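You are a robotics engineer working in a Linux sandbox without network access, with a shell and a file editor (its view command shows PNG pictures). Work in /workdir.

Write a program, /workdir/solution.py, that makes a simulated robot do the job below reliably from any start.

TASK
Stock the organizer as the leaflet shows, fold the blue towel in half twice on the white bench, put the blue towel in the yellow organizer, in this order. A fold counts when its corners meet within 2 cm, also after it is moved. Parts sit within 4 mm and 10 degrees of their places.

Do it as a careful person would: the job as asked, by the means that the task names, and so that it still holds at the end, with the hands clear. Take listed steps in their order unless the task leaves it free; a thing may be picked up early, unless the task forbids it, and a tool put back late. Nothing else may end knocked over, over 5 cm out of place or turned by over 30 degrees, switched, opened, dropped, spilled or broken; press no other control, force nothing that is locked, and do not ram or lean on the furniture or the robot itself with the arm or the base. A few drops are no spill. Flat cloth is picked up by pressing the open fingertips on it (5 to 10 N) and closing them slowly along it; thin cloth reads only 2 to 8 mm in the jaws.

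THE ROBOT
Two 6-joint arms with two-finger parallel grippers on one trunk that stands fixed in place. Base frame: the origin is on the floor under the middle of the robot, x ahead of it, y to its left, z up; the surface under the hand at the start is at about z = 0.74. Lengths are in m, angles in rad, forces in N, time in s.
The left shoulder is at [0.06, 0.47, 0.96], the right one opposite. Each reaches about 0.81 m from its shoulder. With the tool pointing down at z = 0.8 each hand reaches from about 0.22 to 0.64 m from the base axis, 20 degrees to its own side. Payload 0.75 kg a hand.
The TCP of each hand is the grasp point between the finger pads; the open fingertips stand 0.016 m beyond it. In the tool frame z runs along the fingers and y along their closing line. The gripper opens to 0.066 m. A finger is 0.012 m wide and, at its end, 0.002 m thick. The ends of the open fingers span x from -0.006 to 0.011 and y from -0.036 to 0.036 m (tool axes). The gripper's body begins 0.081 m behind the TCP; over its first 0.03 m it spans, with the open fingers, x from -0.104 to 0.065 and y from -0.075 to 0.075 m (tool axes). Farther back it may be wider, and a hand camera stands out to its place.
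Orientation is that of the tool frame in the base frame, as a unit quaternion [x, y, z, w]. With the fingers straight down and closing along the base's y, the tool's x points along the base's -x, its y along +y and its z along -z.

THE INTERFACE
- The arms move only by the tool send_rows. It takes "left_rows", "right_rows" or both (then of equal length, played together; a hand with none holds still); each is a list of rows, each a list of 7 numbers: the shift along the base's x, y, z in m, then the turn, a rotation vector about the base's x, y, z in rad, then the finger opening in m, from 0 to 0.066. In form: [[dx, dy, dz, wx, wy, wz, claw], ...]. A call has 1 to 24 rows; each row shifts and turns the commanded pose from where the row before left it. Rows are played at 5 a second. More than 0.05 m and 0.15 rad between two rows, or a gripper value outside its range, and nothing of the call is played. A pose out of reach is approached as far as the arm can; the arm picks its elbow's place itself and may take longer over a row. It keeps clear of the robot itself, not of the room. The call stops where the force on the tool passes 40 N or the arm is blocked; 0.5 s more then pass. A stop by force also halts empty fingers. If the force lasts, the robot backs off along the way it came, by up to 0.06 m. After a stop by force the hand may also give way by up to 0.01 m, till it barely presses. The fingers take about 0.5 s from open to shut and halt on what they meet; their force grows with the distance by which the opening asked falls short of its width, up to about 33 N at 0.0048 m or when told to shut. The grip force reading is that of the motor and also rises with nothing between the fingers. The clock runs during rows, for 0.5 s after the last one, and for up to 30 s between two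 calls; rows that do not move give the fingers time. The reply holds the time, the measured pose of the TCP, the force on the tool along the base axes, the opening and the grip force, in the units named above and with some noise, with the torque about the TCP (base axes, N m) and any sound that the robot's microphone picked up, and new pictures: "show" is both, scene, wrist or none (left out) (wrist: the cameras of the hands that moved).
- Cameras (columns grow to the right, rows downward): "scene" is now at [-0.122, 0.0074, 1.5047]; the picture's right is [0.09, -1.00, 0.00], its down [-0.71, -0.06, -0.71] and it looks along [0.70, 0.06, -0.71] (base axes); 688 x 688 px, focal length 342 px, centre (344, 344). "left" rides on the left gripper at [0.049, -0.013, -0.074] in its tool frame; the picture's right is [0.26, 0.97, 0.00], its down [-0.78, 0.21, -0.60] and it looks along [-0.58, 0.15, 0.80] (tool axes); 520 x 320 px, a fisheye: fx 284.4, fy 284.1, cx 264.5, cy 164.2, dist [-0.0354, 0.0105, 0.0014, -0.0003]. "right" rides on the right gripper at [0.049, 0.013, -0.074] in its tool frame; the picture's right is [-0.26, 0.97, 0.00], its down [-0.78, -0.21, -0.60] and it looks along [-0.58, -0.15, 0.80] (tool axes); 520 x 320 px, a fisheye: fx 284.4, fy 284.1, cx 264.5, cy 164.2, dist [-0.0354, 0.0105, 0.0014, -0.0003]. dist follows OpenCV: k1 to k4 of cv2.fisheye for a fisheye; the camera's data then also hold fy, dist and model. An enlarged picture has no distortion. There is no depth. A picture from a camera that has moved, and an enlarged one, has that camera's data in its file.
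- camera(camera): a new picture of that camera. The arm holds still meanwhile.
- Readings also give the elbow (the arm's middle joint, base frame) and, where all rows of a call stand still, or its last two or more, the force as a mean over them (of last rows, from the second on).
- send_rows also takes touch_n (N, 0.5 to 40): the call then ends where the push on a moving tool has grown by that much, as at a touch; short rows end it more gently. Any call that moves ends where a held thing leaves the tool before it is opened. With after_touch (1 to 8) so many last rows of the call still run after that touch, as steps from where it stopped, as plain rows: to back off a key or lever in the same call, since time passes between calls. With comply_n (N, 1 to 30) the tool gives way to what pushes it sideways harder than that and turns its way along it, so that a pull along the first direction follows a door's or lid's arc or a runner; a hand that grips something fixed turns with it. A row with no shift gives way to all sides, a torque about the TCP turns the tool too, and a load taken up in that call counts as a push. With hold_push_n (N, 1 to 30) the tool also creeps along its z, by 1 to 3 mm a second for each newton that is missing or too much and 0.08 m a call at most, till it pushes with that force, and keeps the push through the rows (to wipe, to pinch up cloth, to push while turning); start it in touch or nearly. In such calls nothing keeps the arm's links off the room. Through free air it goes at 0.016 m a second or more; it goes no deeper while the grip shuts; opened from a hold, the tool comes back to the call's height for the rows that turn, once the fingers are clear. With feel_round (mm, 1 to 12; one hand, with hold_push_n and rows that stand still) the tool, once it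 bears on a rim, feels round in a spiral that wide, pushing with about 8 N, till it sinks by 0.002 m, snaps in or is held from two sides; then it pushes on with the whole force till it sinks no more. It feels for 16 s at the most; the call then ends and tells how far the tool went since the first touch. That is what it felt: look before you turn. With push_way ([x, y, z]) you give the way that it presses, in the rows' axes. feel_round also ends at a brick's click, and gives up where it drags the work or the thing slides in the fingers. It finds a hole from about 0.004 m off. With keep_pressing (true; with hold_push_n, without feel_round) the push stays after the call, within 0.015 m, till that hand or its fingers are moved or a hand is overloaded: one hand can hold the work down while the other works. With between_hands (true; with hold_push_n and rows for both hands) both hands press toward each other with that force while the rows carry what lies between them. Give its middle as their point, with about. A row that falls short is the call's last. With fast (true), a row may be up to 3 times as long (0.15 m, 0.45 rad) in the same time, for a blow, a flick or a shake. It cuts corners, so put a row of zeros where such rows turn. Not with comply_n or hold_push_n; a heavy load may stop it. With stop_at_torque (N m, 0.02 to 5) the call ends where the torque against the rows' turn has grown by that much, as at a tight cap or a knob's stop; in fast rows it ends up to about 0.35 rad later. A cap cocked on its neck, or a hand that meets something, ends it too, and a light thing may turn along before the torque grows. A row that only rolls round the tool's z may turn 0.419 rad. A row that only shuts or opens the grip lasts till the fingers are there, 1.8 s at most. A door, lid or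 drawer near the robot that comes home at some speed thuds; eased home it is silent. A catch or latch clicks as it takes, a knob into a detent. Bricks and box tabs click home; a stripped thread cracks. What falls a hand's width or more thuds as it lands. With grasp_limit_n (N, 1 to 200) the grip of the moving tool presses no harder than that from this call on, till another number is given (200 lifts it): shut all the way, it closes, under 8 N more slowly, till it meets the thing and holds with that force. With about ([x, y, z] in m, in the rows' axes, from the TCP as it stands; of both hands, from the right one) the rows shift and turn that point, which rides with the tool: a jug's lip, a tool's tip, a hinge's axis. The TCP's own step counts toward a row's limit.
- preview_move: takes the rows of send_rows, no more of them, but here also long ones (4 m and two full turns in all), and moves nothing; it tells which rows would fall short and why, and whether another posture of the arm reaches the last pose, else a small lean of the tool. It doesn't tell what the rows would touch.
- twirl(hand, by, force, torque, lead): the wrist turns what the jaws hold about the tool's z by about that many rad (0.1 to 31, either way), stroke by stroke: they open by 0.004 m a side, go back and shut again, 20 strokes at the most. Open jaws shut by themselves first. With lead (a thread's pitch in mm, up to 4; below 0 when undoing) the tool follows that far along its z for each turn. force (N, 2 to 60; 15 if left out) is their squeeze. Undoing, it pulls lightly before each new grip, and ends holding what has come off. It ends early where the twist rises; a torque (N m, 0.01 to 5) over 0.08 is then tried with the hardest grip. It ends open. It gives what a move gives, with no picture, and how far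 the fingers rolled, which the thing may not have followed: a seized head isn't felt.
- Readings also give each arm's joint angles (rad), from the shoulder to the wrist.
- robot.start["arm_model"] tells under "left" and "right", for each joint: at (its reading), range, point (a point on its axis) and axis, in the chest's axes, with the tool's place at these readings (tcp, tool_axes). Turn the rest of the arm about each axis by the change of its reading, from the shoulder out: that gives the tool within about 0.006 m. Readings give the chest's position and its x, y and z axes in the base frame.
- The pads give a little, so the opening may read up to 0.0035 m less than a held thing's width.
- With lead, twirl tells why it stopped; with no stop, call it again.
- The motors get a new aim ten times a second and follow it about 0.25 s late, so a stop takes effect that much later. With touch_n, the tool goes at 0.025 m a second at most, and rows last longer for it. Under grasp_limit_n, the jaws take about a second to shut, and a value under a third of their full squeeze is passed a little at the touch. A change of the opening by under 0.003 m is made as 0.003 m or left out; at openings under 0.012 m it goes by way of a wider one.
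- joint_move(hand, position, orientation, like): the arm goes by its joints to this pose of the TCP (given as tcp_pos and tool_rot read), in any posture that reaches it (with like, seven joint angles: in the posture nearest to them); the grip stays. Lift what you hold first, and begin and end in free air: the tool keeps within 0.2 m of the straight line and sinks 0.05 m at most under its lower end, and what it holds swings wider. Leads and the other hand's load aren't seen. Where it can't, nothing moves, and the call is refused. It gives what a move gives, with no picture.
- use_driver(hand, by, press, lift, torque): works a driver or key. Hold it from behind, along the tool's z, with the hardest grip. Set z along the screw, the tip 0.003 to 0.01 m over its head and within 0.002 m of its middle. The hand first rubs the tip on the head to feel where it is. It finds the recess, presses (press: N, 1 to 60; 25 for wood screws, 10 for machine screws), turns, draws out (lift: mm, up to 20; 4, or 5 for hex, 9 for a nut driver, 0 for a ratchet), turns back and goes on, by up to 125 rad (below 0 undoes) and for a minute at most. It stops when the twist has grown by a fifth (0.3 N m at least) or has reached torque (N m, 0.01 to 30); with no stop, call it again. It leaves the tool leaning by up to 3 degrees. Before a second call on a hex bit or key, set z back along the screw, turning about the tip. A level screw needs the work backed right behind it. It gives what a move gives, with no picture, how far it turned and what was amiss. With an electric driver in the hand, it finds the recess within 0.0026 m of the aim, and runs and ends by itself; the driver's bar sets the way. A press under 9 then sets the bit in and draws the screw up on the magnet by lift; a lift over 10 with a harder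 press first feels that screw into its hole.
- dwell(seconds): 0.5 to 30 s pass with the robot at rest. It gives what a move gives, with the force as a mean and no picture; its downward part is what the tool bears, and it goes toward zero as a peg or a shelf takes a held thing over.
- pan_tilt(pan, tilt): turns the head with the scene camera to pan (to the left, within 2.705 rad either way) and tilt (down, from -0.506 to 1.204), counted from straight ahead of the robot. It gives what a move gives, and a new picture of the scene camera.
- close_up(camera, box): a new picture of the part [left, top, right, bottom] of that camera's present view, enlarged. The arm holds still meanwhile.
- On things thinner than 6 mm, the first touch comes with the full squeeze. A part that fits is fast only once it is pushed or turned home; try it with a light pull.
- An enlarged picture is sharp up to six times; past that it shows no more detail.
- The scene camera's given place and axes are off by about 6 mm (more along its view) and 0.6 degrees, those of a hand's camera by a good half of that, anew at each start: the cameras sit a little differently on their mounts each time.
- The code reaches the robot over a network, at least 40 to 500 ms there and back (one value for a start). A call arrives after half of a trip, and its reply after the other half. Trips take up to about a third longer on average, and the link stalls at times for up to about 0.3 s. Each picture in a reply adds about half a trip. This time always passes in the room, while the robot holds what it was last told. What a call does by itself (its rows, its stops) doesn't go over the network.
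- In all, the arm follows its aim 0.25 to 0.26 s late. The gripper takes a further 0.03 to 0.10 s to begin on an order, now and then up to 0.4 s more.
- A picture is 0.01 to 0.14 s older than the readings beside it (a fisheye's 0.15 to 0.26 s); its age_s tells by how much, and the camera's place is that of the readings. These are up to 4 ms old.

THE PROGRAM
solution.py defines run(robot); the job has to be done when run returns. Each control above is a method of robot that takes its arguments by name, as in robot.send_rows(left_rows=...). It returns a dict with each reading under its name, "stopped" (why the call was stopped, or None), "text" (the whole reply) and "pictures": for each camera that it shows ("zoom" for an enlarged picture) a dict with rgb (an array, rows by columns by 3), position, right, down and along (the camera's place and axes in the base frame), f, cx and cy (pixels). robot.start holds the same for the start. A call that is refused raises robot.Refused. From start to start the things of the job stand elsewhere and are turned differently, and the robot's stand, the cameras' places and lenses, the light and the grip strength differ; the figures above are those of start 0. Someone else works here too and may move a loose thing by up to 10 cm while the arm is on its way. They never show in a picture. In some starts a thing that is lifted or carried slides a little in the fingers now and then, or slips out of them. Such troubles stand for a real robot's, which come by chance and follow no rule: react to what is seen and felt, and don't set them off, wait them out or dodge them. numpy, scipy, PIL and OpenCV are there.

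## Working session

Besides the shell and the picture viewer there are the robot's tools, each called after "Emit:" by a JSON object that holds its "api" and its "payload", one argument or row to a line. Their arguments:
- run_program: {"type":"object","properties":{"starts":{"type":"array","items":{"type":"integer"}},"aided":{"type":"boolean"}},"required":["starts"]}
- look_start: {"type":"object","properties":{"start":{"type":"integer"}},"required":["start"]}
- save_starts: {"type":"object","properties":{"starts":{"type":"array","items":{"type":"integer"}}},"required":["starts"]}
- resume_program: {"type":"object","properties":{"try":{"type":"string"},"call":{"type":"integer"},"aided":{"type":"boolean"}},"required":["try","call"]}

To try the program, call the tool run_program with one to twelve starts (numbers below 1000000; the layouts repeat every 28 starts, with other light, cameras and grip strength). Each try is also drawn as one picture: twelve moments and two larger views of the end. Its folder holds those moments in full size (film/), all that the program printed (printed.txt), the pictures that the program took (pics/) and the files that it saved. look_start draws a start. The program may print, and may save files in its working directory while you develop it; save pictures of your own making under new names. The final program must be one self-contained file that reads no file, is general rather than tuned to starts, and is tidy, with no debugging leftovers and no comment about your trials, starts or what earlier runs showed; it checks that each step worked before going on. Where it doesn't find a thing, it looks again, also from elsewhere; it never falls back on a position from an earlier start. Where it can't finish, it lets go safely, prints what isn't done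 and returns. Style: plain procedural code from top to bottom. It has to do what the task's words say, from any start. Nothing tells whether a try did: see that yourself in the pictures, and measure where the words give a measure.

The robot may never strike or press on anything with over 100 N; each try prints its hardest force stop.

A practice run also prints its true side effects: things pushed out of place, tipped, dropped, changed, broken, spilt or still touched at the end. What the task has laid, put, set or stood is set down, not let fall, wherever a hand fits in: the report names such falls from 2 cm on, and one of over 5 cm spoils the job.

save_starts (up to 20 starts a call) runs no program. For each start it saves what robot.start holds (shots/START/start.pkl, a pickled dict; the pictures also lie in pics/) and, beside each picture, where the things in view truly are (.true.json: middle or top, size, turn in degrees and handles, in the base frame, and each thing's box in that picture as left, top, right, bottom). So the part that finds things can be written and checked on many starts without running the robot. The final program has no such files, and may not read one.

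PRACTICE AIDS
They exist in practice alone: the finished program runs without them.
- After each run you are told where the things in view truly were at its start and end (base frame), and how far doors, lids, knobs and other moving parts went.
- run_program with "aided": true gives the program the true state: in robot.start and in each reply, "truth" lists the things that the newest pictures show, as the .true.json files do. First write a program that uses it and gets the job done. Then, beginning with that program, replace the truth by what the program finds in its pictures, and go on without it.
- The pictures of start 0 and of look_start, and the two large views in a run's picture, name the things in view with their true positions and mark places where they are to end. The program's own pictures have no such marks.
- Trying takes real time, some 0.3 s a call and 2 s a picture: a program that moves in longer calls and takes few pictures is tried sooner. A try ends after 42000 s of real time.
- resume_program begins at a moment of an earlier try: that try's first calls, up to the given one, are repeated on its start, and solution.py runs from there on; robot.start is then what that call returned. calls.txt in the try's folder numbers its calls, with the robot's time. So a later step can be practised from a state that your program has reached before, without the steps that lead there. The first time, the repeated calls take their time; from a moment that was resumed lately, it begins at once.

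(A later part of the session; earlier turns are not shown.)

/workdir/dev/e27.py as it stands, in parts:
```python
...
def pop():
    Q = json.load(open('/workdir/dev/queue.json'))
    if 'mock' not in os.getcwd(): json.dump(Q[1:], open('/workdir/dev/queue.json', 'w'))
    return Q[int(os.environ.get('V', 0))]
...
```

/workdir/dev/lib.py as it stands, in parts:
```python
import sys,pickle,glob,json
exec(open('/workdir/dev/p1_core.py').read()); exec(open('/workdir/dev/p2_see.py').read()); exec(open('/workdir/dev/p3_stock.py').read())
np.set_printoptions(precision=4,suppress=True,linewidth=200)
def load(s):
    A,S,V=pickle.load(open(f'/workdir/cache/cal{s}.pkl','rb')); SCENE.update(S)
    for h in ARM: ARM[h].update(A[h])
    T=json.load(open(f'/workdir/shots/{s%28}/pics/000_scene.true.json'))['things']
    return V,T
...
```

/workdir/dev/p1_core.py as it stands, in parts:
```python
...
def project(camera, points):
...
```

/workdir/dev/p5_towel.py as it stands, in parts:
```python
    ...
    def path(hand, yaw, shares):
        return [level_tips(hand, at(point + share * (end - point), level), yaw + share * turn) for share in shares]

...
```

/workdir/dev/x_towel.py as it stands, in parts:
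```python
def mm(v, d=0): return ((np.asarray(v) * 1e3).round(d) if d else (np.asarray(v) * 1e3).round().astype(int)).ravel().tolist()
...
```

View /workdir/view/a.png

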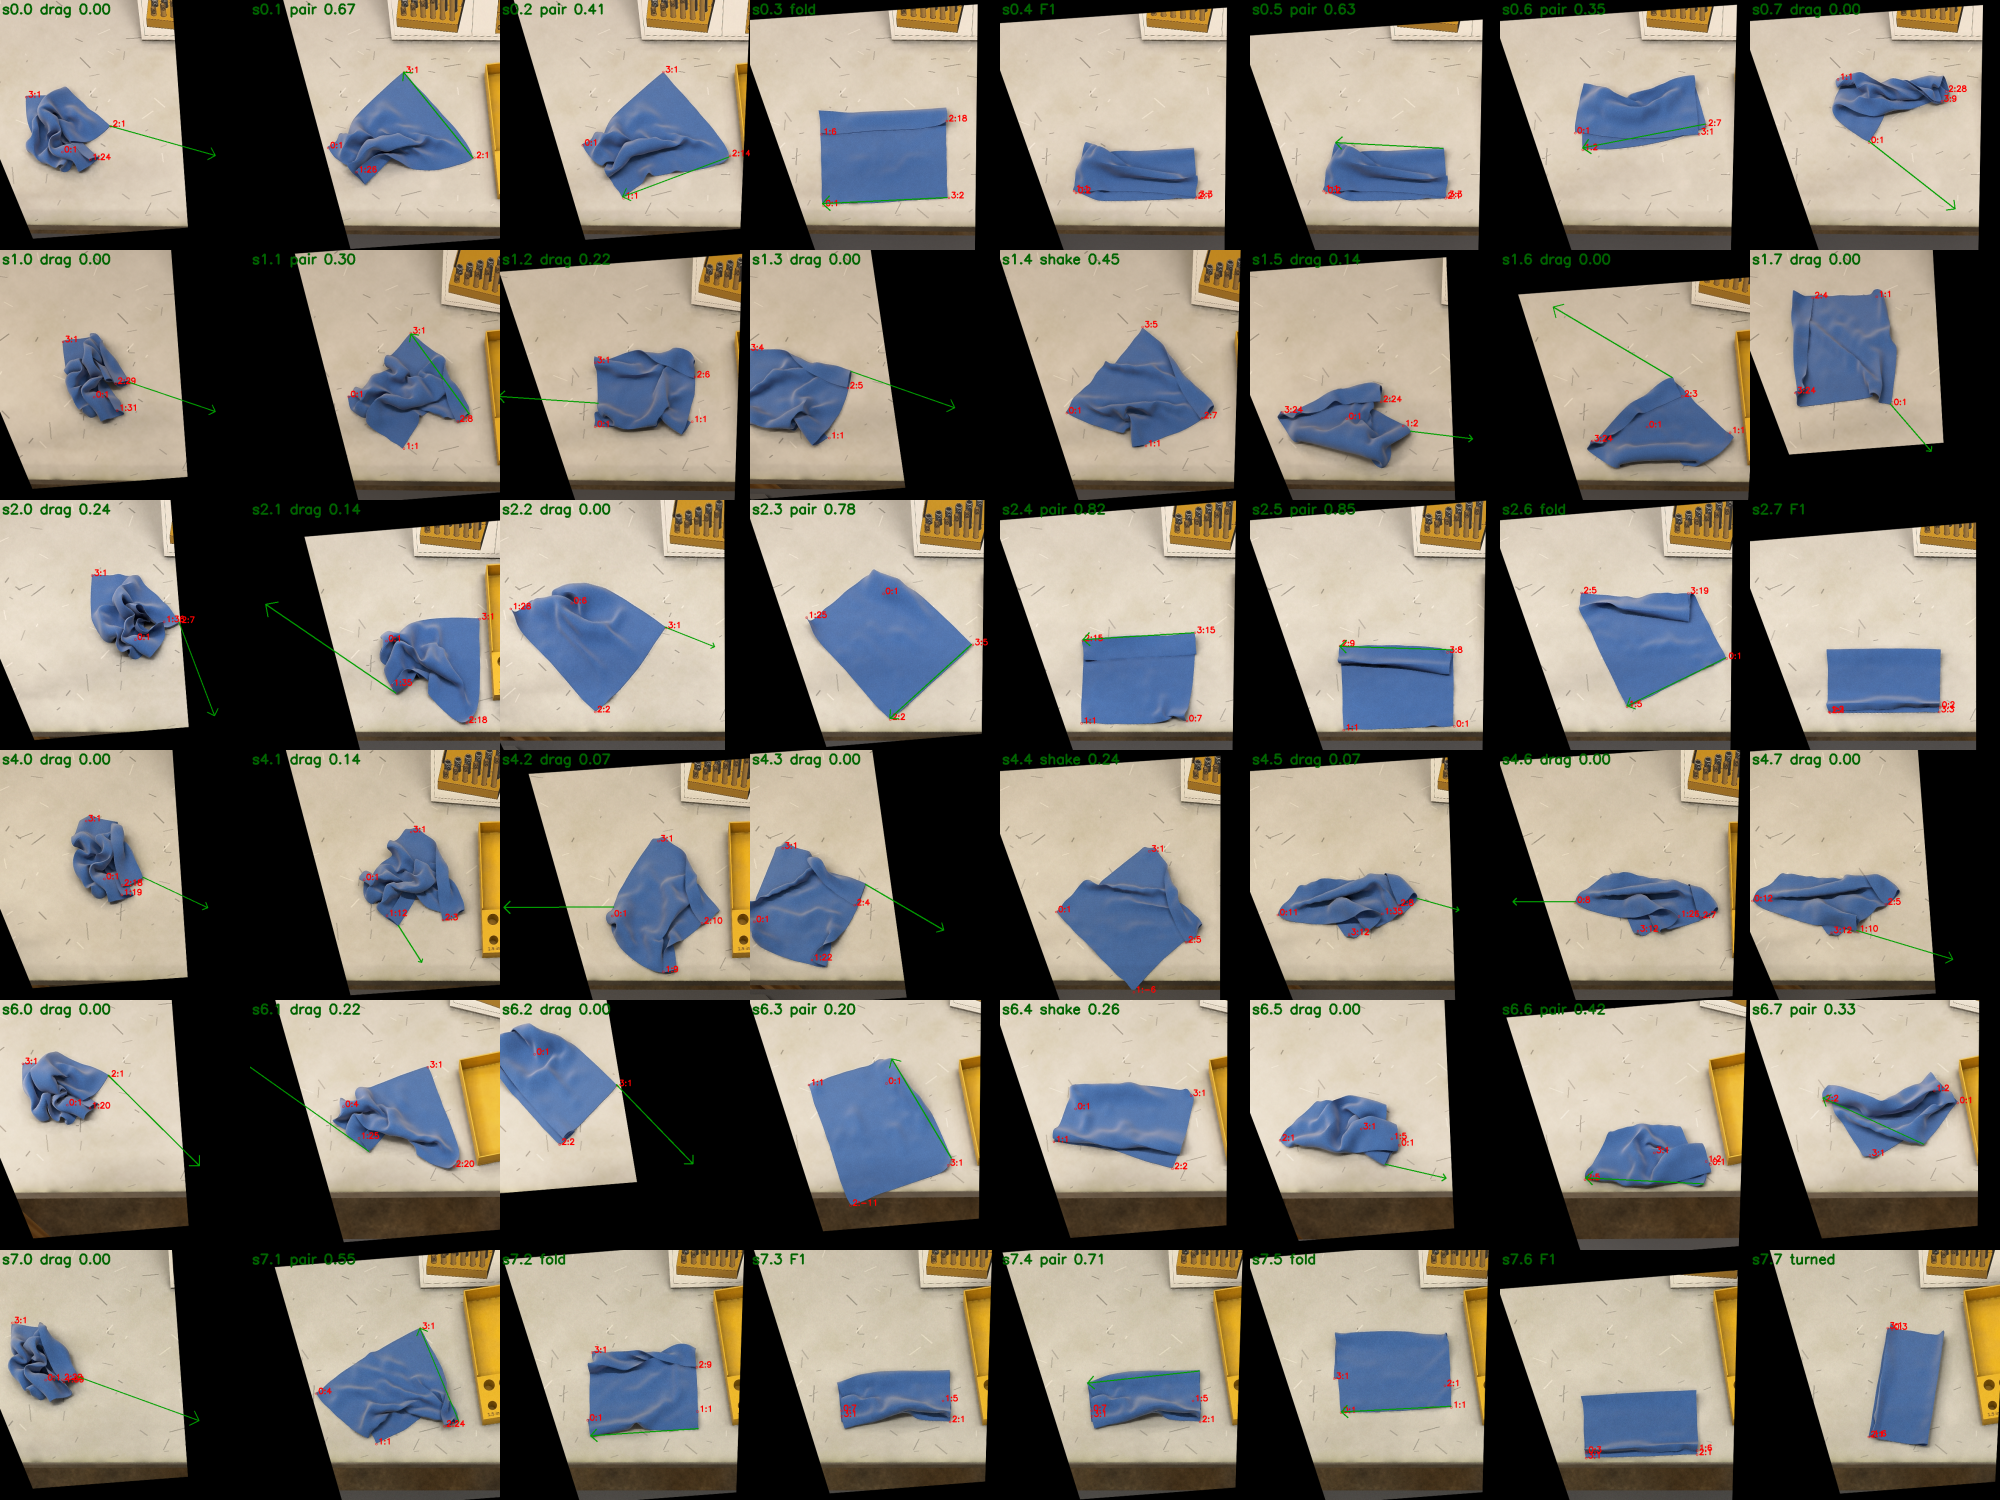

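View /workdir/view/b.png

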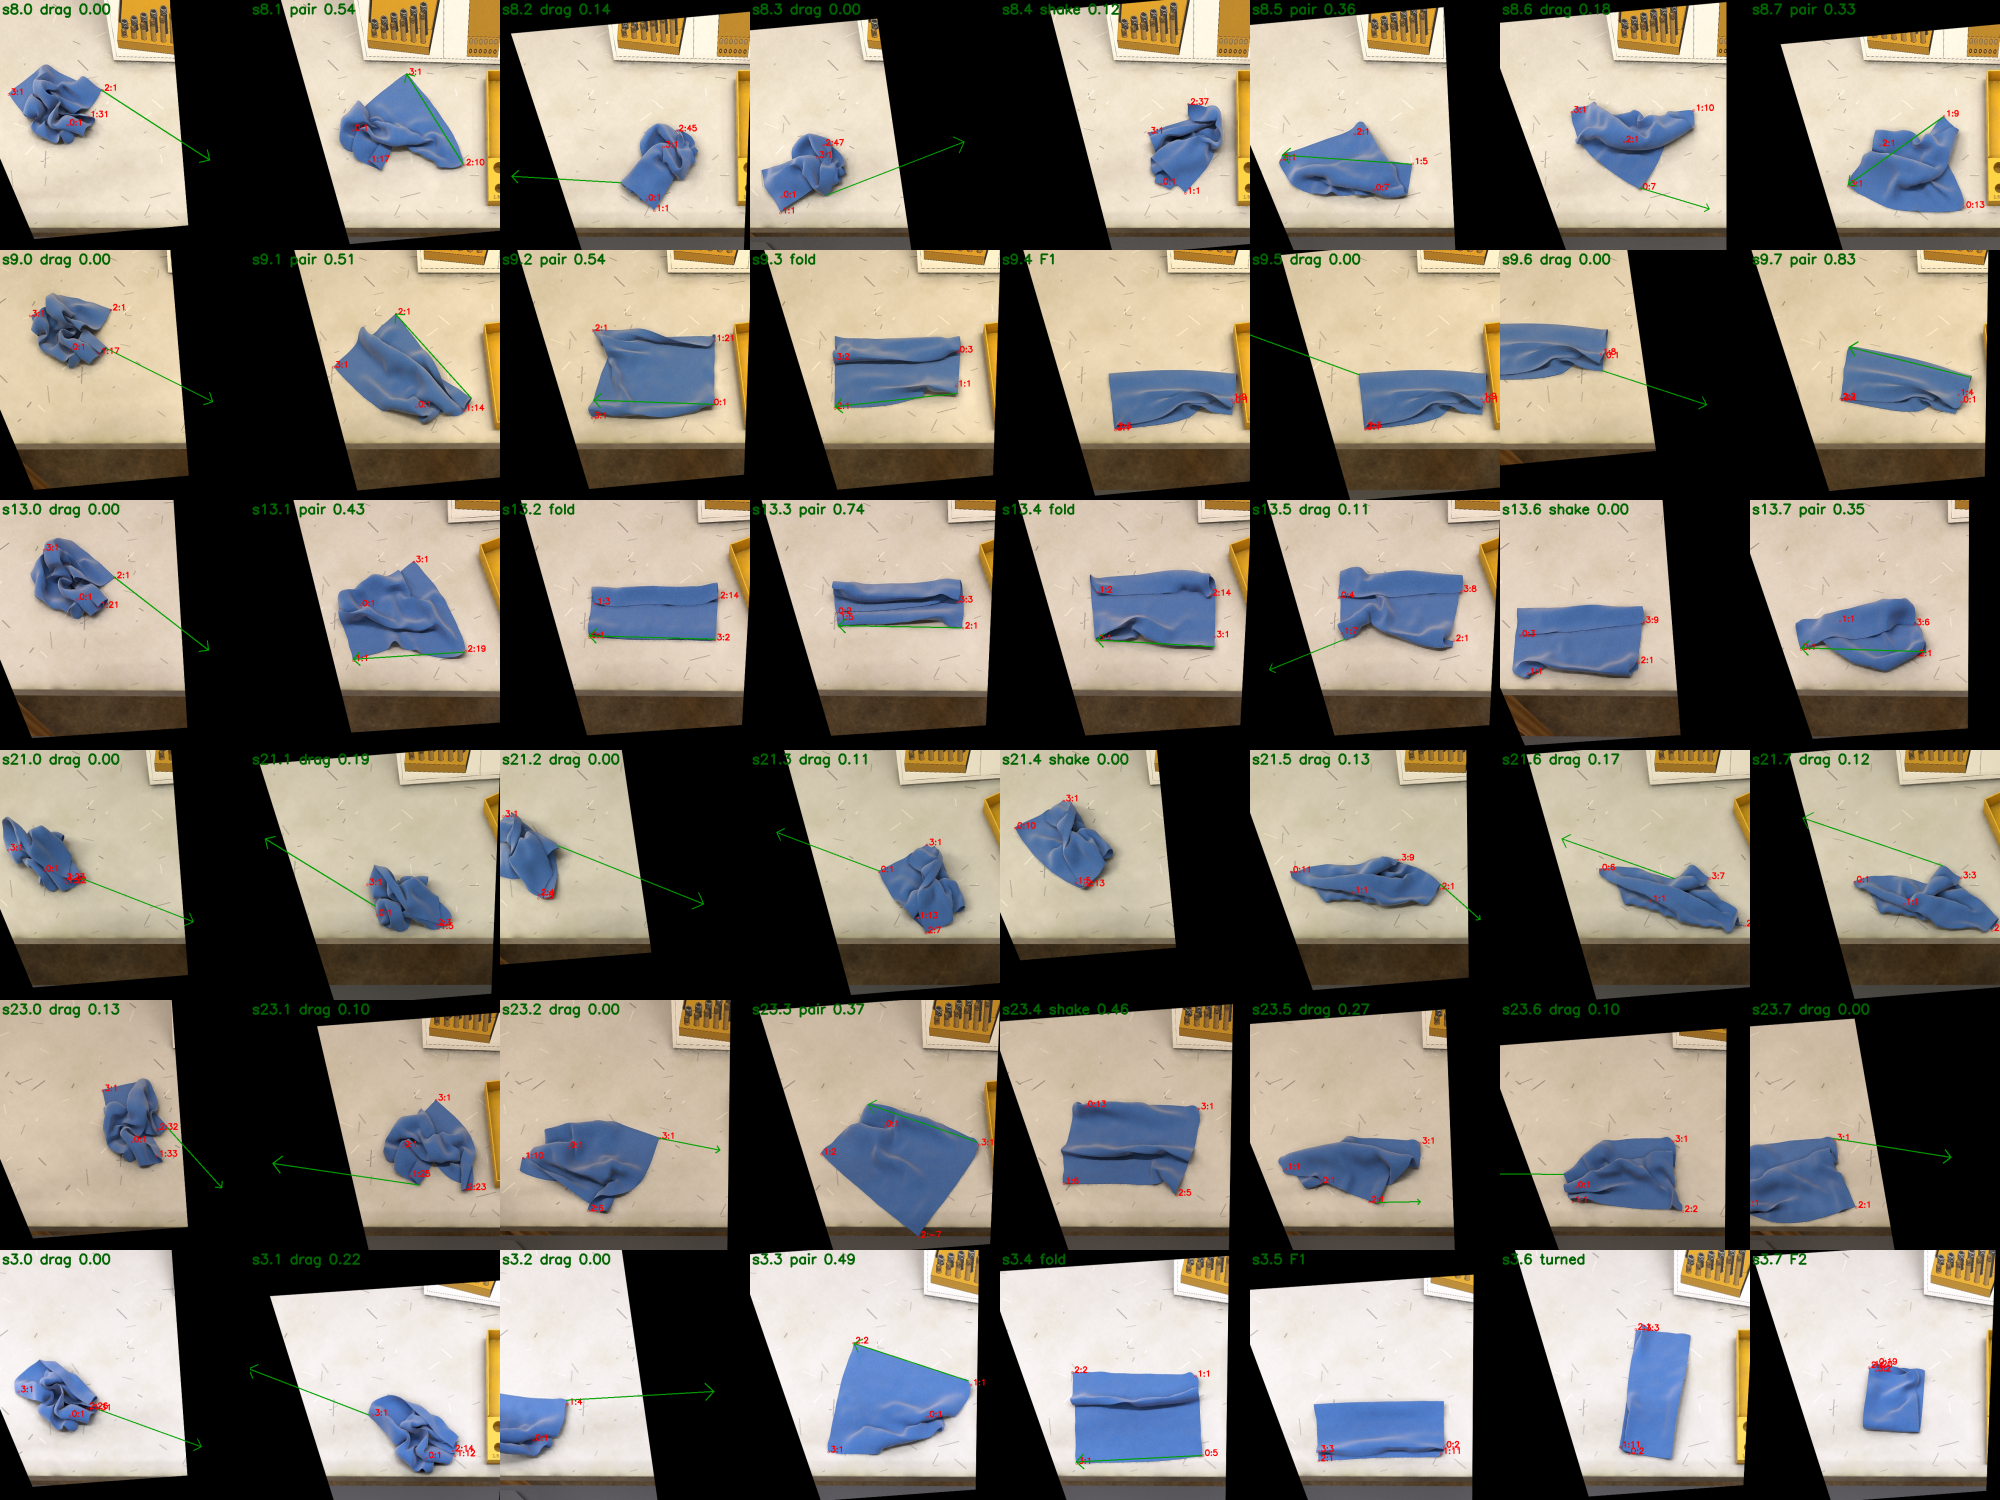

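```bash
cd /workdir; for s in 0 4 13 21 23; do echo "== $s"; awk '/TOP [0-9]+ fold/{p=1} p&&/LOOK/{p=0} p' runs/054_start$s/log.txt | grep -vE "^[0-9]+ +(down|hang) " | sed -E 's/^([0-9]+) TOP ([0-9]+) ([a-zA-Z0-9]+) ([0-9.]+) .*/\1 TOP \2 \3 \4/; s/\(array.*//; s/, /,/g' | cut -c1-150; done
```

```text
== 0
161 TOP 3 fold 0.81
166    over left ([-2,3],'c0[-3,-4,-1]')
166    over right ([2,2],'c3[-2,-6,0]')
173     closed ('left',0.002,'c0[-9,21,23]') ('right',0.0025,'c3[-2,-14,14]')
182    lying [250] ([369,332],'105',[64,16],'c1[-2,-1,0]') ([330,22],'99',[172,244],'c2[0,-4,2]') 
185    again left ([-18,9],'c1[-3,0,0]')
185    again right ([-1,1],'c2[-2,-8,2]')
188       low1 [22,-22,16] [21,-314,10] | [11,-2,36] [-5,-7,2] [-2,-333,3] [11,-332,15]
199 TOP 4 F1 0.41
199 FOLD1 0-1[-6,-6,1] 3-2[2,-4,2] 
== 4
341 TOP 9 fold 0.63
346    over left ([-4,2],'c3[29,10,7]')
346    over right ([-1,0],'c0[0,-1,-1]')
354     closed ('left',0.0023,'c3[3,32,-6]') ('right',0.0025,'c0[-3,-12,14]')
363    lying [250] ([352,284],'124',[112,16],'c2[60,-7,-1]') ([387,29],'100',[100,160],'c1[22,14,-1]') 
420 TOP 11 fold 0.71
425    over left ([-8,-4],'c3[26,-3,3]')
425    over right ([-1,1],'c0[17,2,-1]')
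433     closed ('left',0.011,'c3[4,6,14]') ('right',0.0029,'c0[-2,-11,-2]')
442    lying [250] ([352,331],'122',[64,28],'c2[31,9,-1]') ([347,34],'101',[160,208],'c1[33,-2,-1]') 
453 TOP 12 fold 0.72
458    over left ([-2,3],'c2[35,13,-1]')
458    over right ([0,0],'c1[35,-1,-1]')
466     closed ('left',0.0025,'c2[6,37,-8]') ('right',0.0108,'c1[3,-12,-1]')
475    lying [250] ([377,340],'114',[220,100],'c3[17,-20,11]') ([361,11],'99',[148,100],'c0[18,8,-1]') 
486 TOP 13 fold 0.75
486 GIVEUP time limit
== 13
161 TOP 2 fold 0.46
167    over left ([-1,3],'c0[-2,-2,-1]')
167    over right ([-1,1],'c3[0,-2,0]')
174     closed ('left',0.0053,'c0[-33,17,-1]') ('right',0.0075,'c3[-7,-21,-3]')
184    lying [338] ([564,335],'134',[16,124],'c1[-26,-41,5]') ([523,-31],'78',[76,100],'c2[-5,-2,5]') 
247 TOP 4 fold 0.62
252    over left ([0,4],'c0[-1,-3,-1]')
252    over right ([-5,5],'c3[34,-6,-1]')
260     closed ('left',0.0037,'c0[-2,17,7]') ('right',0.0059,'c3[-4,-15,-2]')
270    lying [338] ([473,277],'67',[28,196],'c1[9,6,12]') ([463,-2],'94',[8,28],'c2[16,-5,-1]') 
280   SLOW 7.5 time: 279.8 | left_tcp_pos: [0.5934,0.2683,0.7715] | left_tool_rot: [0.689,0.724,0.033,0.023] | left_wrist_force: [-7.7,3.2,2.2] | left
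== 21
317 TOP 9 fold 0.79
322    over left ([0,4],'c3[0,-2,-1]')
322    over right ([0,-1],'c0[-2,0,-1]')
329     closed ('left',0.0019,'c3[3,24,15]') ('right',0.0019,'c0[-7,-13,36]')
337    lying [333] ([343,281],'92',[244,160],'c2[-1,0,-4]') ([394,6],'134',[76,196],'c1[45,14,-1]') 
== 23
329 TOP 9 fold 0.67
334    over left ([-5,0],'c1[-4,-2,-1]')
334    over right ([1,0],'c2[-2,-1,-1]')
341     closed ('left',0.0022,'c1[1,7,13]') ('right',0.0022,'c2[-22,-19,10]')
349    lying [250] ([325,350],'87',[184,112],'c0[-4,-1,1]') ([403,72],'129',[40,88],'c3[5,0,9]') 
```

```bash
cd /workdir; cat > dev/mm.py <<'E'
# mm.py RUN cols size pattern... : montage of raw dumps, e.g. 0:hang_s 4:half:1
import sys,glob,pickle,cv2,numpy as np
sys.path.insert(0,'/workdir/dev')
exec(open('/workdir/dev/p1_core.py').read())
run,cols,size=sys.argv[1],int(sys.argv[2]),int(sys.argv[3]); ims=[]
for spec in sys.argv[4:]:
    s,tag,*k=spec.split(':'); F=sorted(glob.glob(f'/workdir/runs/{run}_start{s}/w*_{tag}.pkl')) if not tag.isdigit() else [f'/workdir/runs/{run}_start{s}/top{int(tag):02d}.pkl']
    for i,f in enumerate(F):
        if k and str(i) not in k[0].split(','): continue
        D=pickle.load(open(f,'rb')); c=D['cam']; im=c['rgb'][...,::-1].copy(); sc=size/max(im.shape[:2])
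        im=cv2.resize(im,None,fx=sc,fy=sc,interpolation=cv2.INTER_AREA)
        if D.get('tc') is not None:
            for j,p in enumerate(D['tc']):
                u=tuple(int(v) for v in project(c,p)*sc); cv2.circle(im,u,2,(0,0,255),1); cv2.putText(im,str(j),(u[0]+3,u[1]),0,0.4,(0,0,255),1)
        cv2.putText(im,f'{s} {tag} {i}',(3,14),0,0.5,(0,255,0),1); ims.append(im)
H=max(i.shape[0] for i in ims); ims=[cv2.copyMakeBorder(i,0,H-i.shape[0],0,size-i.shape[1],0) for i in ims]
ims+=[ims[0]*0]*(-len(ims)%cols)
cv2.imwrite('/workdir/view/a.png',np.vstack([np.hstack(ims[i:i+cols]) for i in range(0,len(ims),cols)]))
E
python3 dev/mm.py 054 6 320 7:hang_s:0 7:half:0 9:hang_s:0 9:half:0 9:hang_s:1 9:half:1 13:hang_s:1 13:half:1 13:hang_s:3 13:half:3 0:hang_s:1 0:half:1 4:hang_s:1 4:half:1 23:hang_s:0 23:half:0 6:hang_s:0 6:half:0
```

```text
(no output)
```

View /workdir/view/a.png

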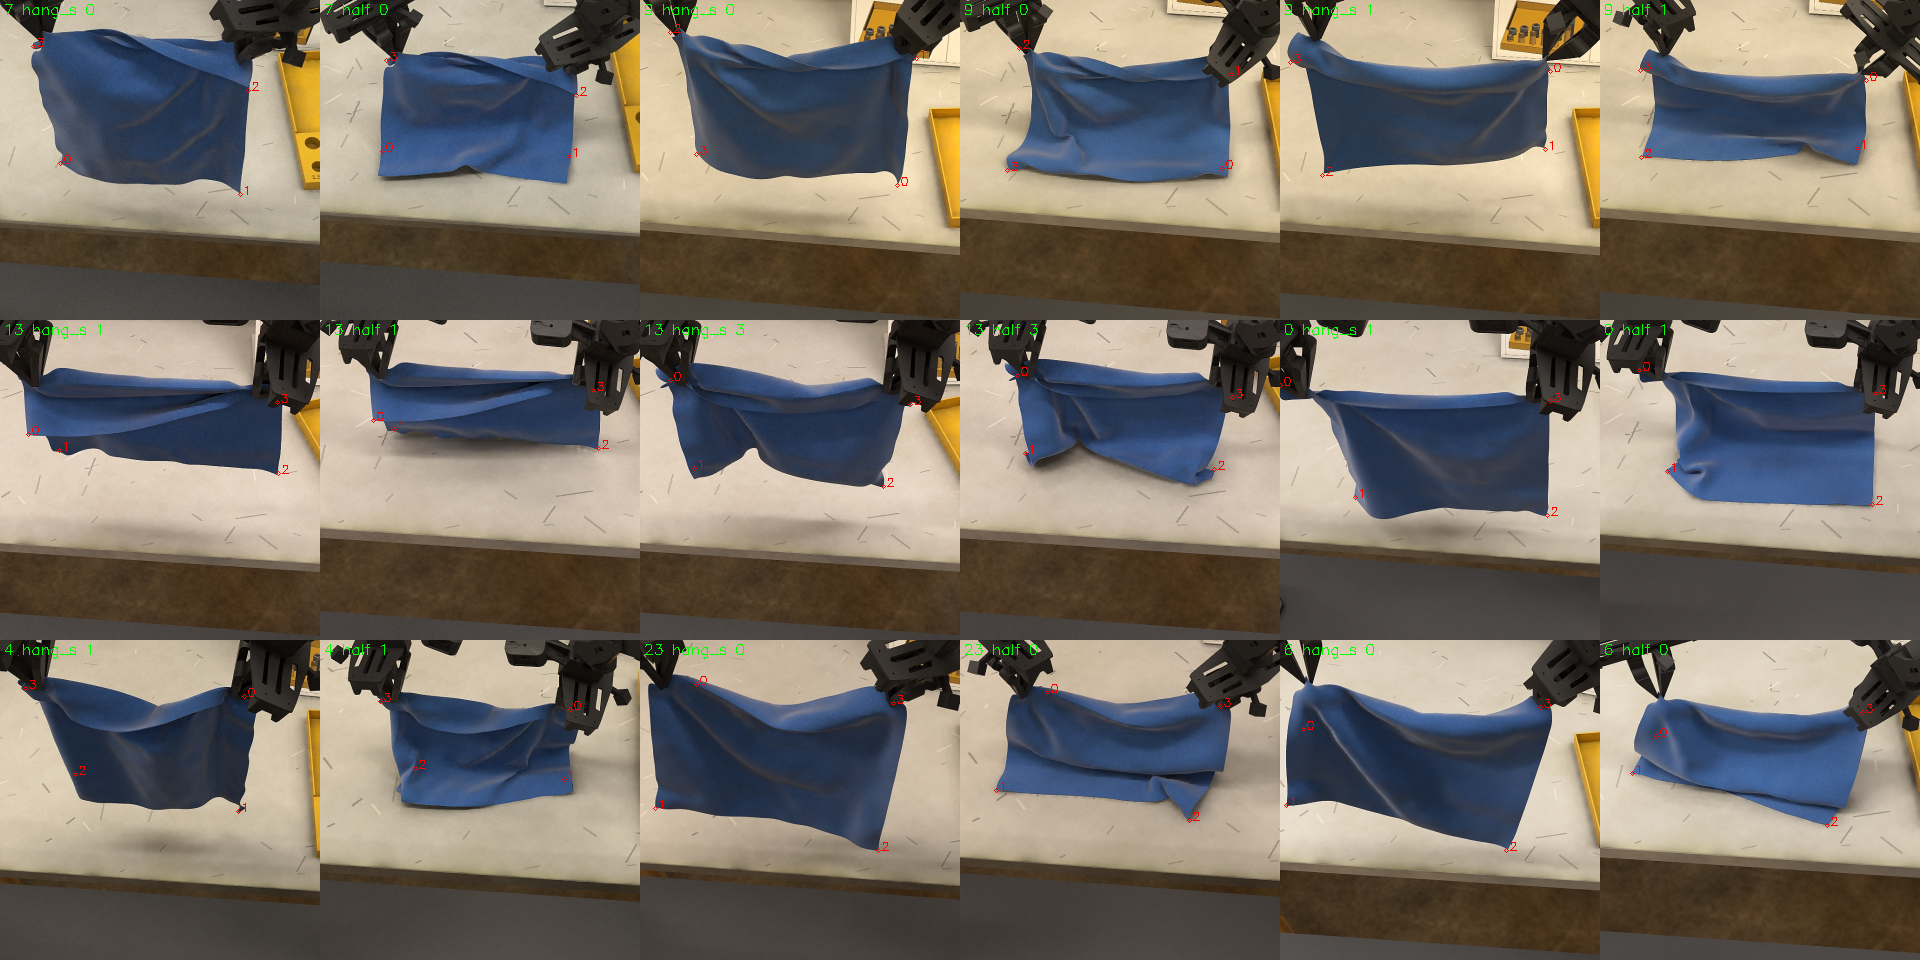

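```bash
cd /workdir; for s in 3 2 7; do echo "== $s"; awk '/TOP [0-9]+ fold/{p=1} p&&/LOOK/{p=0} p' runs/054_start$s/log.txt | grep -vE "^[0-9]+ +(down|hang|over|again|T1|T3) " | sed -E 's/^([0-9]+) TOP ([0-9]+) ([a-zA-Z0-9]+) ([0-9.]+) .*/\1 TOP \2 \3 \4/; s/\(array\([^)]*\), (0\....)[0-9]*, (0\....)[0-9]*, np.float64\((-?.\...)[0-9e-]*\)\)/\1 \2 \3/; s/, /,/g' | cut -c1-170; done; python3 dev/mm.py 054 5 384 3:low1_s 3:5 3:low2_s 3:7 3:8 2:low1_s 2:7 2:held_s 2:low2_s 2:9 7:low1_s:1 7:6 7:held_s 7:low2_s 7:8
```

```text
== 3
167 TOP 4 fold 0.78
177     closed ('left',0.0028,'c3[-3,19,-1]') ('right',0.0024,'c0[1,-21,-1]')
185    lying [250] ([304,349],'93',[304,136],'c2[-2,1,-1]') ([315,21],'125',[136,16],'c1[-5,7,9]') 
190       low1 [21,-22,13] [22,-316,13] | [22,-336,11] [0,-324,11] [-8,-3,1] [20,-3,10]
199 TOP 5 F1 0.48
199 FOLD1 1-0[-22,9,9] 3-2[24,-1,2] 0.343 0.151 1.59 True
210    shoved left [1,-4,1] [-16,5,7] [-16.3   9.6  16.3]
217   TURNED 1-0[12,20,9] 3-2[-5,-23,2] 0.342 0.147 2.98
217 TOP 6 turned 0.5
225   STOP row 3 (right hand): the force on the tool passed its limit at 40 N (the [-0.8,0.6,0.8] [0.7,3.8,-0.6]
229     closed ('left',0.0105,'c0[-3,4,0]') ('right',0.0023,'c0[12,86,2]')
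231    far end [532,214,-14] 42.9 c2[3,2,-1]
231       held [-276,-25,88] [-278,-111,80] | [-281,-23,89] [-287,-13,99] [2,3,1] [-2,-19,3]
235    corner ([3,0],'c2[-1,3,-1]')
236     OUT OF REACH right [0.5067 0.1155 0.756  1.5564 0.72   0.15  ]
237       low2 [-34,-24,21] [-46,-101,26] | [-38,-21,24] [-41,-11,35] [7,2,1] [3,-18,2]
238     OUT OF REACH right [0.522  0.1034 0.7565 1.5564 0.72   0.0074]
238     OUT OF REACH right [0.5322 0.1029 0.7555 1.5564 0.72   0.    ]
238     OUT OF REACH right [0.5439 0.1027 0.7547 1.5564 0.72   0.    ]
238     OUT OF REACH right [0.5555 0.1025 0.754  1.5564 0.72   0.    ]
245 TOP 7 F2 0.27
245 FOLD2 MAX 32 1-0[-7,13,1] 0-2[-7,-26,18] 1-2[-14,-13,19] 3-2[-10,-18,1] 0-3[3,-8,17] 1-3[-4,5,18] 0.173 0.154 3.02 True
250    iron [-15,-16,11]
253    ironed [-11,-18,5] 1-0[-11,24,0] 0-2[-3,-27,3] 1-2[-14,-3,3] 3-2[-11,-18,0] 0-3[8,-9,3] 1-3[-3,15,3]
258 TOP 8 ironed 0.27
258 IRONED MAX 30 0-1[7,-19,6] 0-2[-6,-26,14] 1-2[-13,-7,8] 3-2[-11,-17,1] 0-3[5,-9,13] 1-3[-2,10,7]
272    shoved left [7,-4,2] [-9,-21,10] [ 9.9 -8.6 10.2]
277   TURNED 0-1[24,11,3] 0-2[26,-6,13] 1-2[2,-17,10] 3-2[18,-13,1] 0-3[8,7,12] 1-3[-16,-4,9] 0.170 0.148 1.53
277 TOP 9 staged 0.27
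281    crease -0.0010000000000000217
287     closed ('right',0.002,'c1[-62,133,12]')
297 TOP 10 T 0.28
297 PUT 0-1[-9,26,6] 0-2[-2,-6,15] 1-2[7,-32,9] 3-2[14,-5,1] 0-3[-16,-1,14] 1-3[-7,-27,8] 0.185 0.156 1.61 [-19]
297 IN True MAX 33
305   pushed right [-2,195,-4] [3,-8,-4] [ -7.8 -11.    6. ]
309   slid [8,180,-77] of [6,177,-77] now [ 0.4553 -0.0426 -0.0711] left [97]
315   STOP row 6 (right hand): the force on the tool passed its limit at 40 N (the [-4.1,-1.5,-2.5] [4.8,5.5,-2.7]
315   pushed right [8,48,-5] [4,-43,-5] [ 4.8  5.5 -2.7]
319   slid [4,37,-18] of [6,68,-30] now [ 0.4589 -0.0057 -0.089 ] left [136]
326   STOP row 3 (right hand): the force on the tool passed its limit at 40 N (the [-2.0,-0.6,-0.6] [4.9,4.7,-1.6]
326   pushed right [5,42,-3] [3,-8,-3] [ 4.9  4.7 -1.6]
330   slid [3,28,-31] of [3,26,-26] now [ 0.4624  0.0221 -0.1197] left [169]
330 BACK True [4,-2,0]
330 END MAX 31 0-1[-4,26,4] 0-2[-2,-4,13] 1-2[2,-30,9] 3-2[13,-7,1] 0-3[-15,3,12] 1-3[-11,-23,8]
== 2
269 TOP 6 fold 0.76
280     closed ('left',0.0028,'c1[-11,20,1]') ('right',0.0028,'c0[5,-21,1]')
289    lying [250] ([292,319],'102',[280,160],'c2[-1,0,-1]') ([292,32],'101',[208,280],'c3[-1,-2,2]') 
295       low1 [23,-24,18] [22,-273,9] | [18,-295,9] [21,0,17] [-3,-2,1] [-2,-292,4]
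306 TOP 7 F1 0.49
306 FOLD1 3-0[-13,2,1] 1-2[2,3,1] 0.301 0.169 1.57 True
318    shoved left [4,-5,-1] [-16,9,12] [-15.7  12.5  16.3]
323   TURNED 3-0[-1,8,0] 1-2[4,2,1] 0.302 0.165 0.57
333    shoved left [5,-2,-1] [-18,-11,15] [-11.7  11.4  17.6]
340   TURNED 3-0[3,9,0] 2-1[-8,2,0] 0.288 0.165 0.10
340 TOP 8 turned 0.43
351     closed ('left',0.0099,'c3[-3,10,6]') ('right',0.0034,'c3[-11,112,7]')
354    far end [489,175,20] 20.0 c1[1,-1,-1]
354       held [-239,-8,85] [-240,-112,86] | [-243,12,90] [1,-1,1] [-5,1,1] [-286,-15,10]
358    corner ([0,1],'c1[0,2,-1]')
360       low2 [-26,-22,16] [-26,-126,19] | [-30,-3,24] [2,18,1] [-4,17,1] [-160,-45,3]
370 TOP 9 F2 0.3
370 FOLD2 MAX 173 0-1[6,-26,13] 2-1[-6,0,0] 0-2[12,-26,13] 0.215 0.166 0.25 False
== 7
131 TOP 2 fold 0.61
142     closed ('left',0.0024,'c0[11,25,-3]') ('right',0.0031,'c1[14,-20,-2]')
151    lying [280] ([399,287],'94',[124,100],'c3[13,1,-1]') ([404,1],'93',[112,88],'c2[-3,-1,-1]') 
156       low1 [23,-22,14] [22,-258,13] | [20,0,7] [45,-272,4] [-5,-286,1] [11,0,1]
166 TOP 3 F1 0.38
166 FOLD1 1-2[52,19,4] 0-3[11,-1,6] 0.297 0.141 1.63 False
222 TOP 5 fold 0.6
234     closed ('left',0.0024,'c0[-2,19,1]') ('right',0.0024,'c1[-1,-14,5]')
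243    lying [280] ([303,303],'97',[292,172],'c3[-1,1,-1]') ([313,11],'92',[220,292],'c2[-2,0,-1]') 
248       low1 [22,-22,15] [24,-276,14] | [21,-3,16] [21,-288,24] [0,-293,1] [0,1,1]
257 TOP 6 F1 0.49
257 FOLD1 1-2[8,0,5] 0-3[14,-2,2] 0.303 0.169 1.61 True
268    shoved left [3,-6,0] [-13,1,1] [-17.4  11.1  17.7]
274   TURNED 1-2[-1,-8,5] 0-3[-5,-13,2] 0.308 0.156 2.98
274 TOP 7 turned 0.49
285     closed ('left',0.011,'c2[5,2,6]') ('right',0.0026,'c2[24,103,9]')
288    far end [499,201,-61] 34.6 c3[0,-10,-1]
288       held [-248,-17,87] [-246,-120,81] | [-18,-15,3] [-254,-8,104] [-286,-41,1] [0,-10,1]
292    corner ([-2,-9],'c3[1,-1,-1]')
294       low2 [-27,-22,17] [-28,-123,18] | [-16,-5,3] [-26,-13,35] [-121,-89,35] [3,0,1]
304 TOP 8 F2 0.26
304 FOLD2 MAX 37 1-0[33,-17,7] 2-0[7,-23,3] 1-2[26,6,4] 0-3[-18,-4,2] 1-3[15,-21,9] 2-3[-11,-27,5] 0.178 0.166 1.47 False
```

View /workdir/view/a.png

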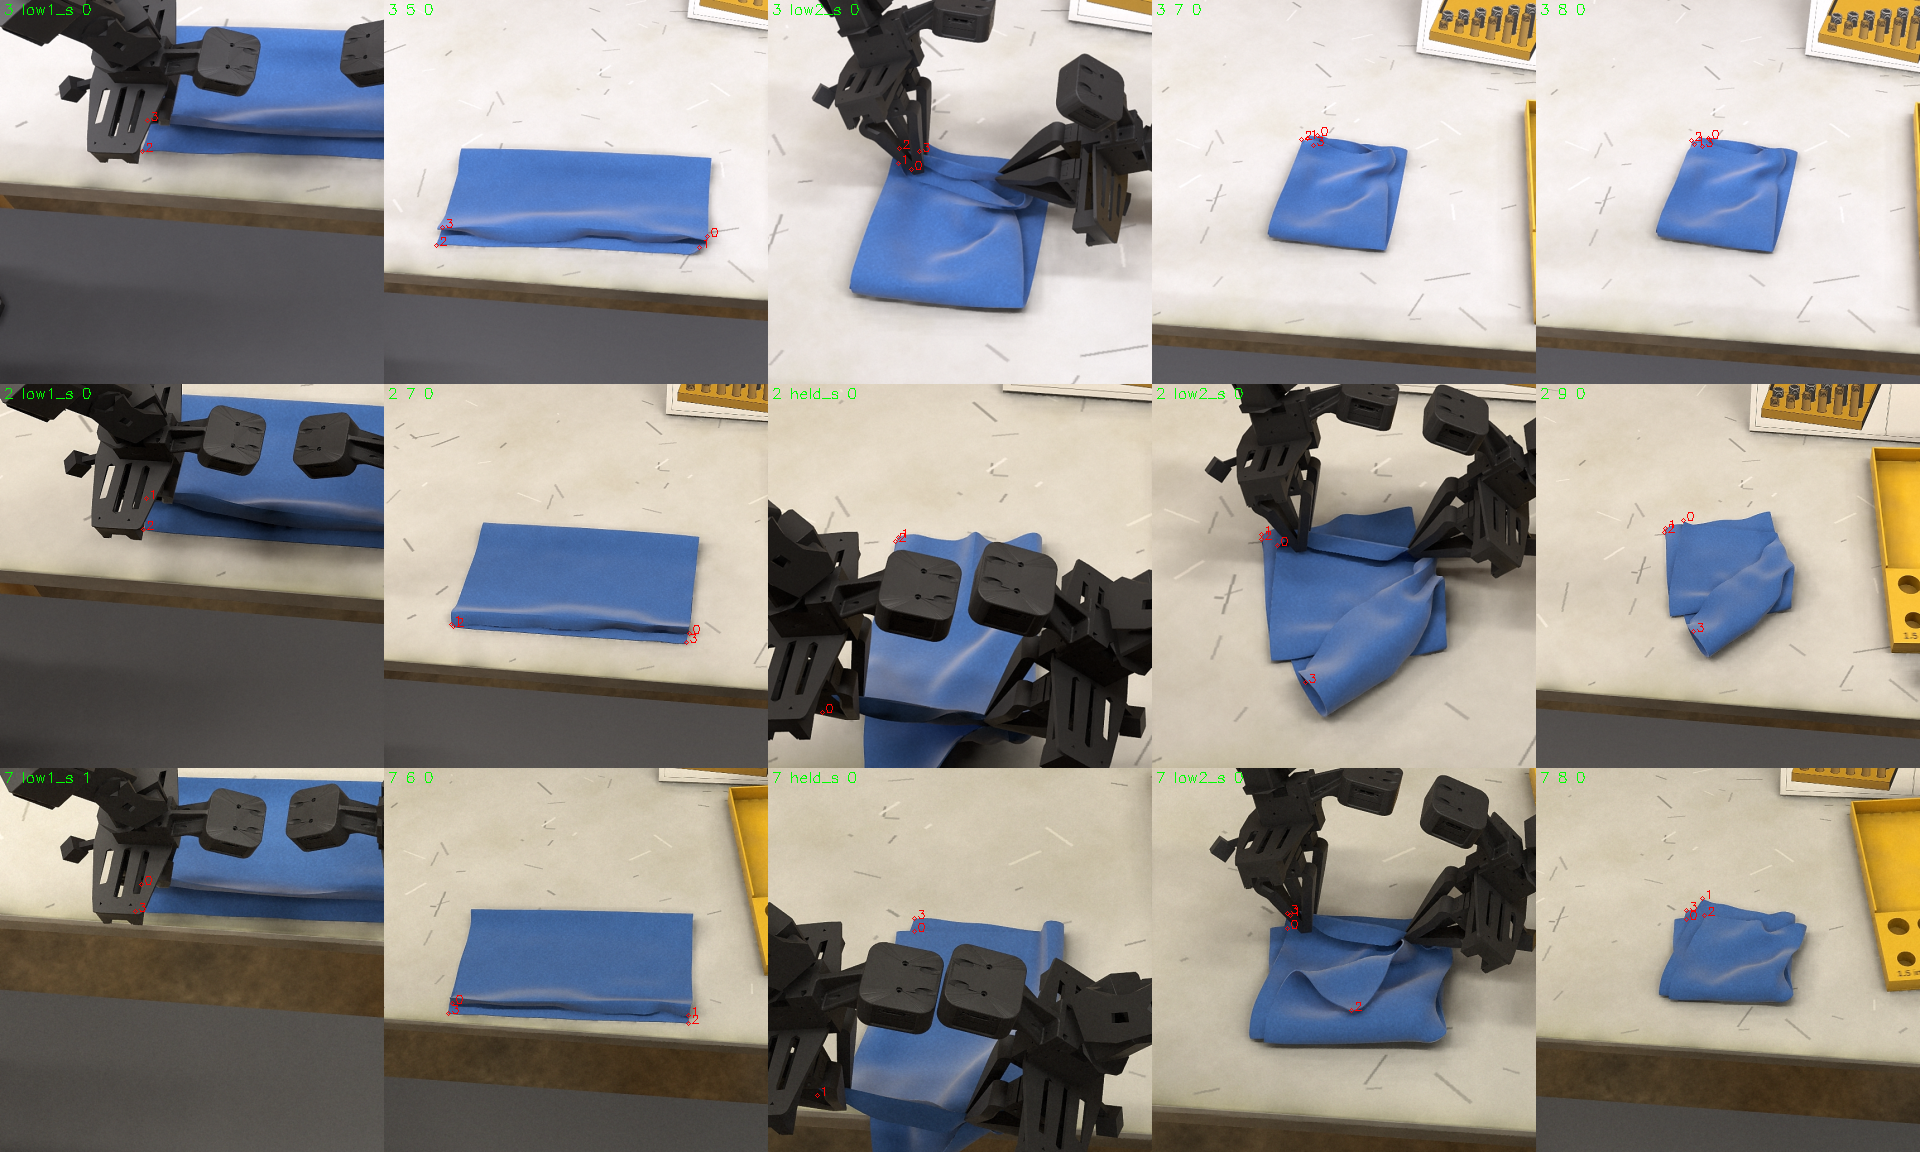

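```bash
cd /workdir
for s in 0 8 1; do echo "== $s"; awk '/TOP 1 /{p=1} /TOP 2 /{p=0} p' runs/054_start$s/log.txt | grep -vE "^[0-9]+ +(down|hang|LOOK) " | sed -E 's/, /,/g' | cut -c1-170; done; cat runs/054_start*/log.txt | grep -E "nip|pinch|closed" | awk '{ if ($2=="nip"||$2=="pinch"||$2=="nip:") last=$2; else if ($2=="closed" && last!="") {w=$4; gsub(",","",w); print last, (w>0.0008?(w>0.006?"thick":"ok"):"miss"); last=""} }' | sort | uniq -c; grep -c "not seen" runs/054_start*/log.txt | awk -F: '{s+=$2} END {print "not seen",s}'; grep -h "not seen" runs/054_start*/log.txt | awk '{print $5,$6}' | sort | uniq -c; sed -n 1,60p dev/cloth.py | cut -c1-160
```

```text
== 0
77 TOP 1 pair 0.67 0.62 [461,324,741,380,241,766,435,-63,741,661,124,741]
81    nip right seen [0,1] effort 0.06 c2[1,-5,-1]
93     closed ('right',0.002,'c2[-1,-2,10]')
93    pinch left effort 0.67 c3[2,-26,-1]
97    pinch left effort 0.61 c3[2,-26,-1]
== 8
62 TOP 1 pair 0.54 0.51 [507,258,741,414,211,757,410,-35,750,656,116,741]
66    nip right seen [-4,1] effort 0.19 c2[-3,-3,8]
70   STOP row 4 (right hand): the held thing left the tool; the commanded pose is [-4.0,-2.3,-2.4] [-5.6,-7.4,0.8]
77     closed ('right',0.0021,'c2[-5,-1,26]')
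77    pinch left effort 0.64 c3[-4,-11,-1]
89     closed ('left',0.0018,'c3[21,-10,0]')
92   STOP row 5 (left hand): the held thing left the tool; the commanded pose is  [4.9,-2.6,4.9] [2.8,4.9,5.3]
102     OUT OF REACH right [0.34   0.18   1.19   0.4899 0.     0.    ]
== 1
73 TOP 1 pair 0.30 0.53 [464,270,741,326,123,741,394,-19,748,632,105,741]
77    nip right seen [-1,2] effort 0.01 c2[-22,28,6]
88     closed ('right',0.003,'c2[-25,5,13]')
88    pinch left effort 0.73 c3[4,-14,-1]
103     closed ('left',0.0019,'c3[25,-2,9]')
114    lying [250] ([387,279],'99',[40,76],'c0[-2,-1,-1]') ([353,50],'91',[40,52],'c1[40,-31,-1]') 
      6 nip miss
    135 nip ok
      2 nip thick
     18 pinch ok
not seen 8
      8 left False
# local cloth model (dev only): XPBD grid with plastic hinges, bench + self friction. z=0 is the bench.
import sys; sys.path.insert(0,'/workdir/dev')
import numpy as np,cv2,jit
SRC='''
cnt=0
for b in range(NB):
    c=0.0*G
    for k in range(BL[b,0],BL[b,1]):
        q=(X[T[k,0]]+X[T[k,1]]+X[T[k,2]])*0.33333333
        TC[k]=q
        c+=q
    BC[b]=c*BW[b]
for i in range(N):
    p=X[i]
    for b in range(NB):
        d=p-BC[b]
        if dot(d,d)<BR2:
            for k in range(BL[b,0],BL[b,1]):
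                d=p-TC[k]
                if dot(d,d)<TR2 and cnt<19000:
                    q=U[i]-TU[k]
                    if dot(q,q)>NEAR2:
                        p0=X[T[k,0]]
                        e1=X[T[k,1]]-p0
                        e2=X[T[k,2]]-p0
                        n=cross(e1,e2)
                        nn=1.0/dot(n,n)
                        d=p-p0
                        h=dot(d,n)*sqrt(nn)
                        u=dot(cross(d,e2),n)*nn
                        v=dot(cross(e1,d),n)*nn
                        if h*h<0.000036 and u>-0.25 and v>-0.25 and u+v<1.25:
                            C[cnt,0]=i
                            C[cnt,1]=k
                            S[cnt]=1.0
                            if h<0.0:
                                S[cnt]=-1.0
                            cnt+=1
for it in range(SUB):
    for i in range(N):
        p=X[i]
        X[i]=p+((p-X0[i])*DAMP+G)*W[i]+PV[i]
        X0[i]=p
    for k in range(NH):
        a=H[k,0]
        b=H[k,1]
        i=H[k,2]
        j=H[k,3]
        e1=X0[b]-X0[a]
        ca=X0[i]-X0[a]
        da=X0[j]-X0[a]
        n=cross(e1,ca)
        m=cross(da,e1)
        ee=dot(e1,e1)
        el=sqrt(ee)
        nn=1.0/sqrt(dot(n,n)+0.000000001)
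        mm=1.0/sqrt(dot(m,m)+0.000000001)
        n=n*nn
        m=m*mm
        h=dot(cross(m,n),e1)/(el*sqrt(0.5+0.5*dot(n,m)+0.0001))
```

```bash
cd /workdir; for r in 049 050 051 052 053; do grep -hE "closed|held " runs/${r}_start0/log.txt | sed -E "s/^/$r /; s/, /,/g" | cut -c1-170; done; sed -n 60,200p dev/cloth.py | cut -c1-170 | grep -nE "^(def|class|    def)|PAR|=dict" 
```

```text
049 226     closed ('left',0.0015,'c1[-4,19,15]') ('right',0.003,'c2[-39,104,-14]')
049 228       held [-232,-17,85] [-234,-109,86] | [-7,0,7] [-232,4,99] [-280,-10,70] [-4,-5,2]
049 292     closed ('right',0.008,'c0[-15,-2,10]')
050 225     closed ('left',0.003,'c2[-15,15,5]') ('right',0.002,'c2[-22,112,6]')
050 228       held [-251,-25,82] [-251,-124,80] | [-6,2,4] [-253,-6,103] [-255,-7,88] [-8,3,1]
051 226     closed ('left',0.0027,'c2[-4,5,17]') ('right',0.0035,'c2[-11,104,15]')
051 228       held [-242,-20,84] [-228,-116,86] | [-5,0,8] [-243,-1,101] [-247,-15,101] [-11,2,1]
051 286     closed ('right',0.003,'c2[-107,72,0]')
052 157     closed ('left',0.0022,'c0[-5,2,-2]') ('right',0.0022,'c1[-18,-10,1]')
052 157    held [-44,40] [49,47]
052 157    held [348,265,744,320,63,741,605,-4,742,565,279,741] [0.0022,0.0022] 
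052 220     closed ('left',0.003,'c1[-1,-7,4]') ('right',0.0045,'c1[11,102,9]')
052 222       held [-222,-14,87] [-227,-125,86] | [0,-1,6] [-224,-22,91] [-223,-7,98] [2,-2,2]
052 298     closed ('right',0.0045,'c1[-69,114,4]')
053 158     closed ('left',0.0027,'c0[-1,19,2]') ('right',0.0022,'c1[-19,-14,1]')
053 222     closed ('left',0.002,'c2[-4,11,4]') ('right',0.0092,'c1[1,99,23]')
053 224       held [-223,-14,87] [-231,-109,83] | [-2,3,2] [-224,-7,107] [-271,-7,69] [-1,2,1]
053 297     closed ('right',0.003,'c2[-86,114,7]')
59:class Cloth:
60:    def __init__(s,nx=22,ny=20,size=(0.333,0.297),dt=0.001,**par):
87:    def set(s,Lb=0.02,mub=0.35,muc=0.8,drag=2.0,shear=0.1,yld=40.,flow=20.,bd=0.004,elas=0.0,thick=0.002,comp=0.05,dcomp=0.005):
92:    def x(s): return s.X[:,:3]
93:    def get(s): return s.X.copy(),s.H0.copy(),s.HP.copy()
94:    def load(s,st): s.X[:],s.H0[:],s.HP[:]=st; s.X0[:]=s.X; s.pin([])
95:    def flat(s,mid=(0,0),yaw=0):
97:    def pin(s,idx): s.pins=np.array(idx,int); s.W[:]=1; s.W[s.pins]=0; s.PV[:]=0
98:    def step(s,goal=None):
101:    def wait(s,t):
103:    def area(s):
107:    def draw(s,size=220,mid=None,half=0.3,el=1.57,az=0.0,text=''):
117:def sheet(ims,cols,fn='/workdir/view/a.png'):
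```

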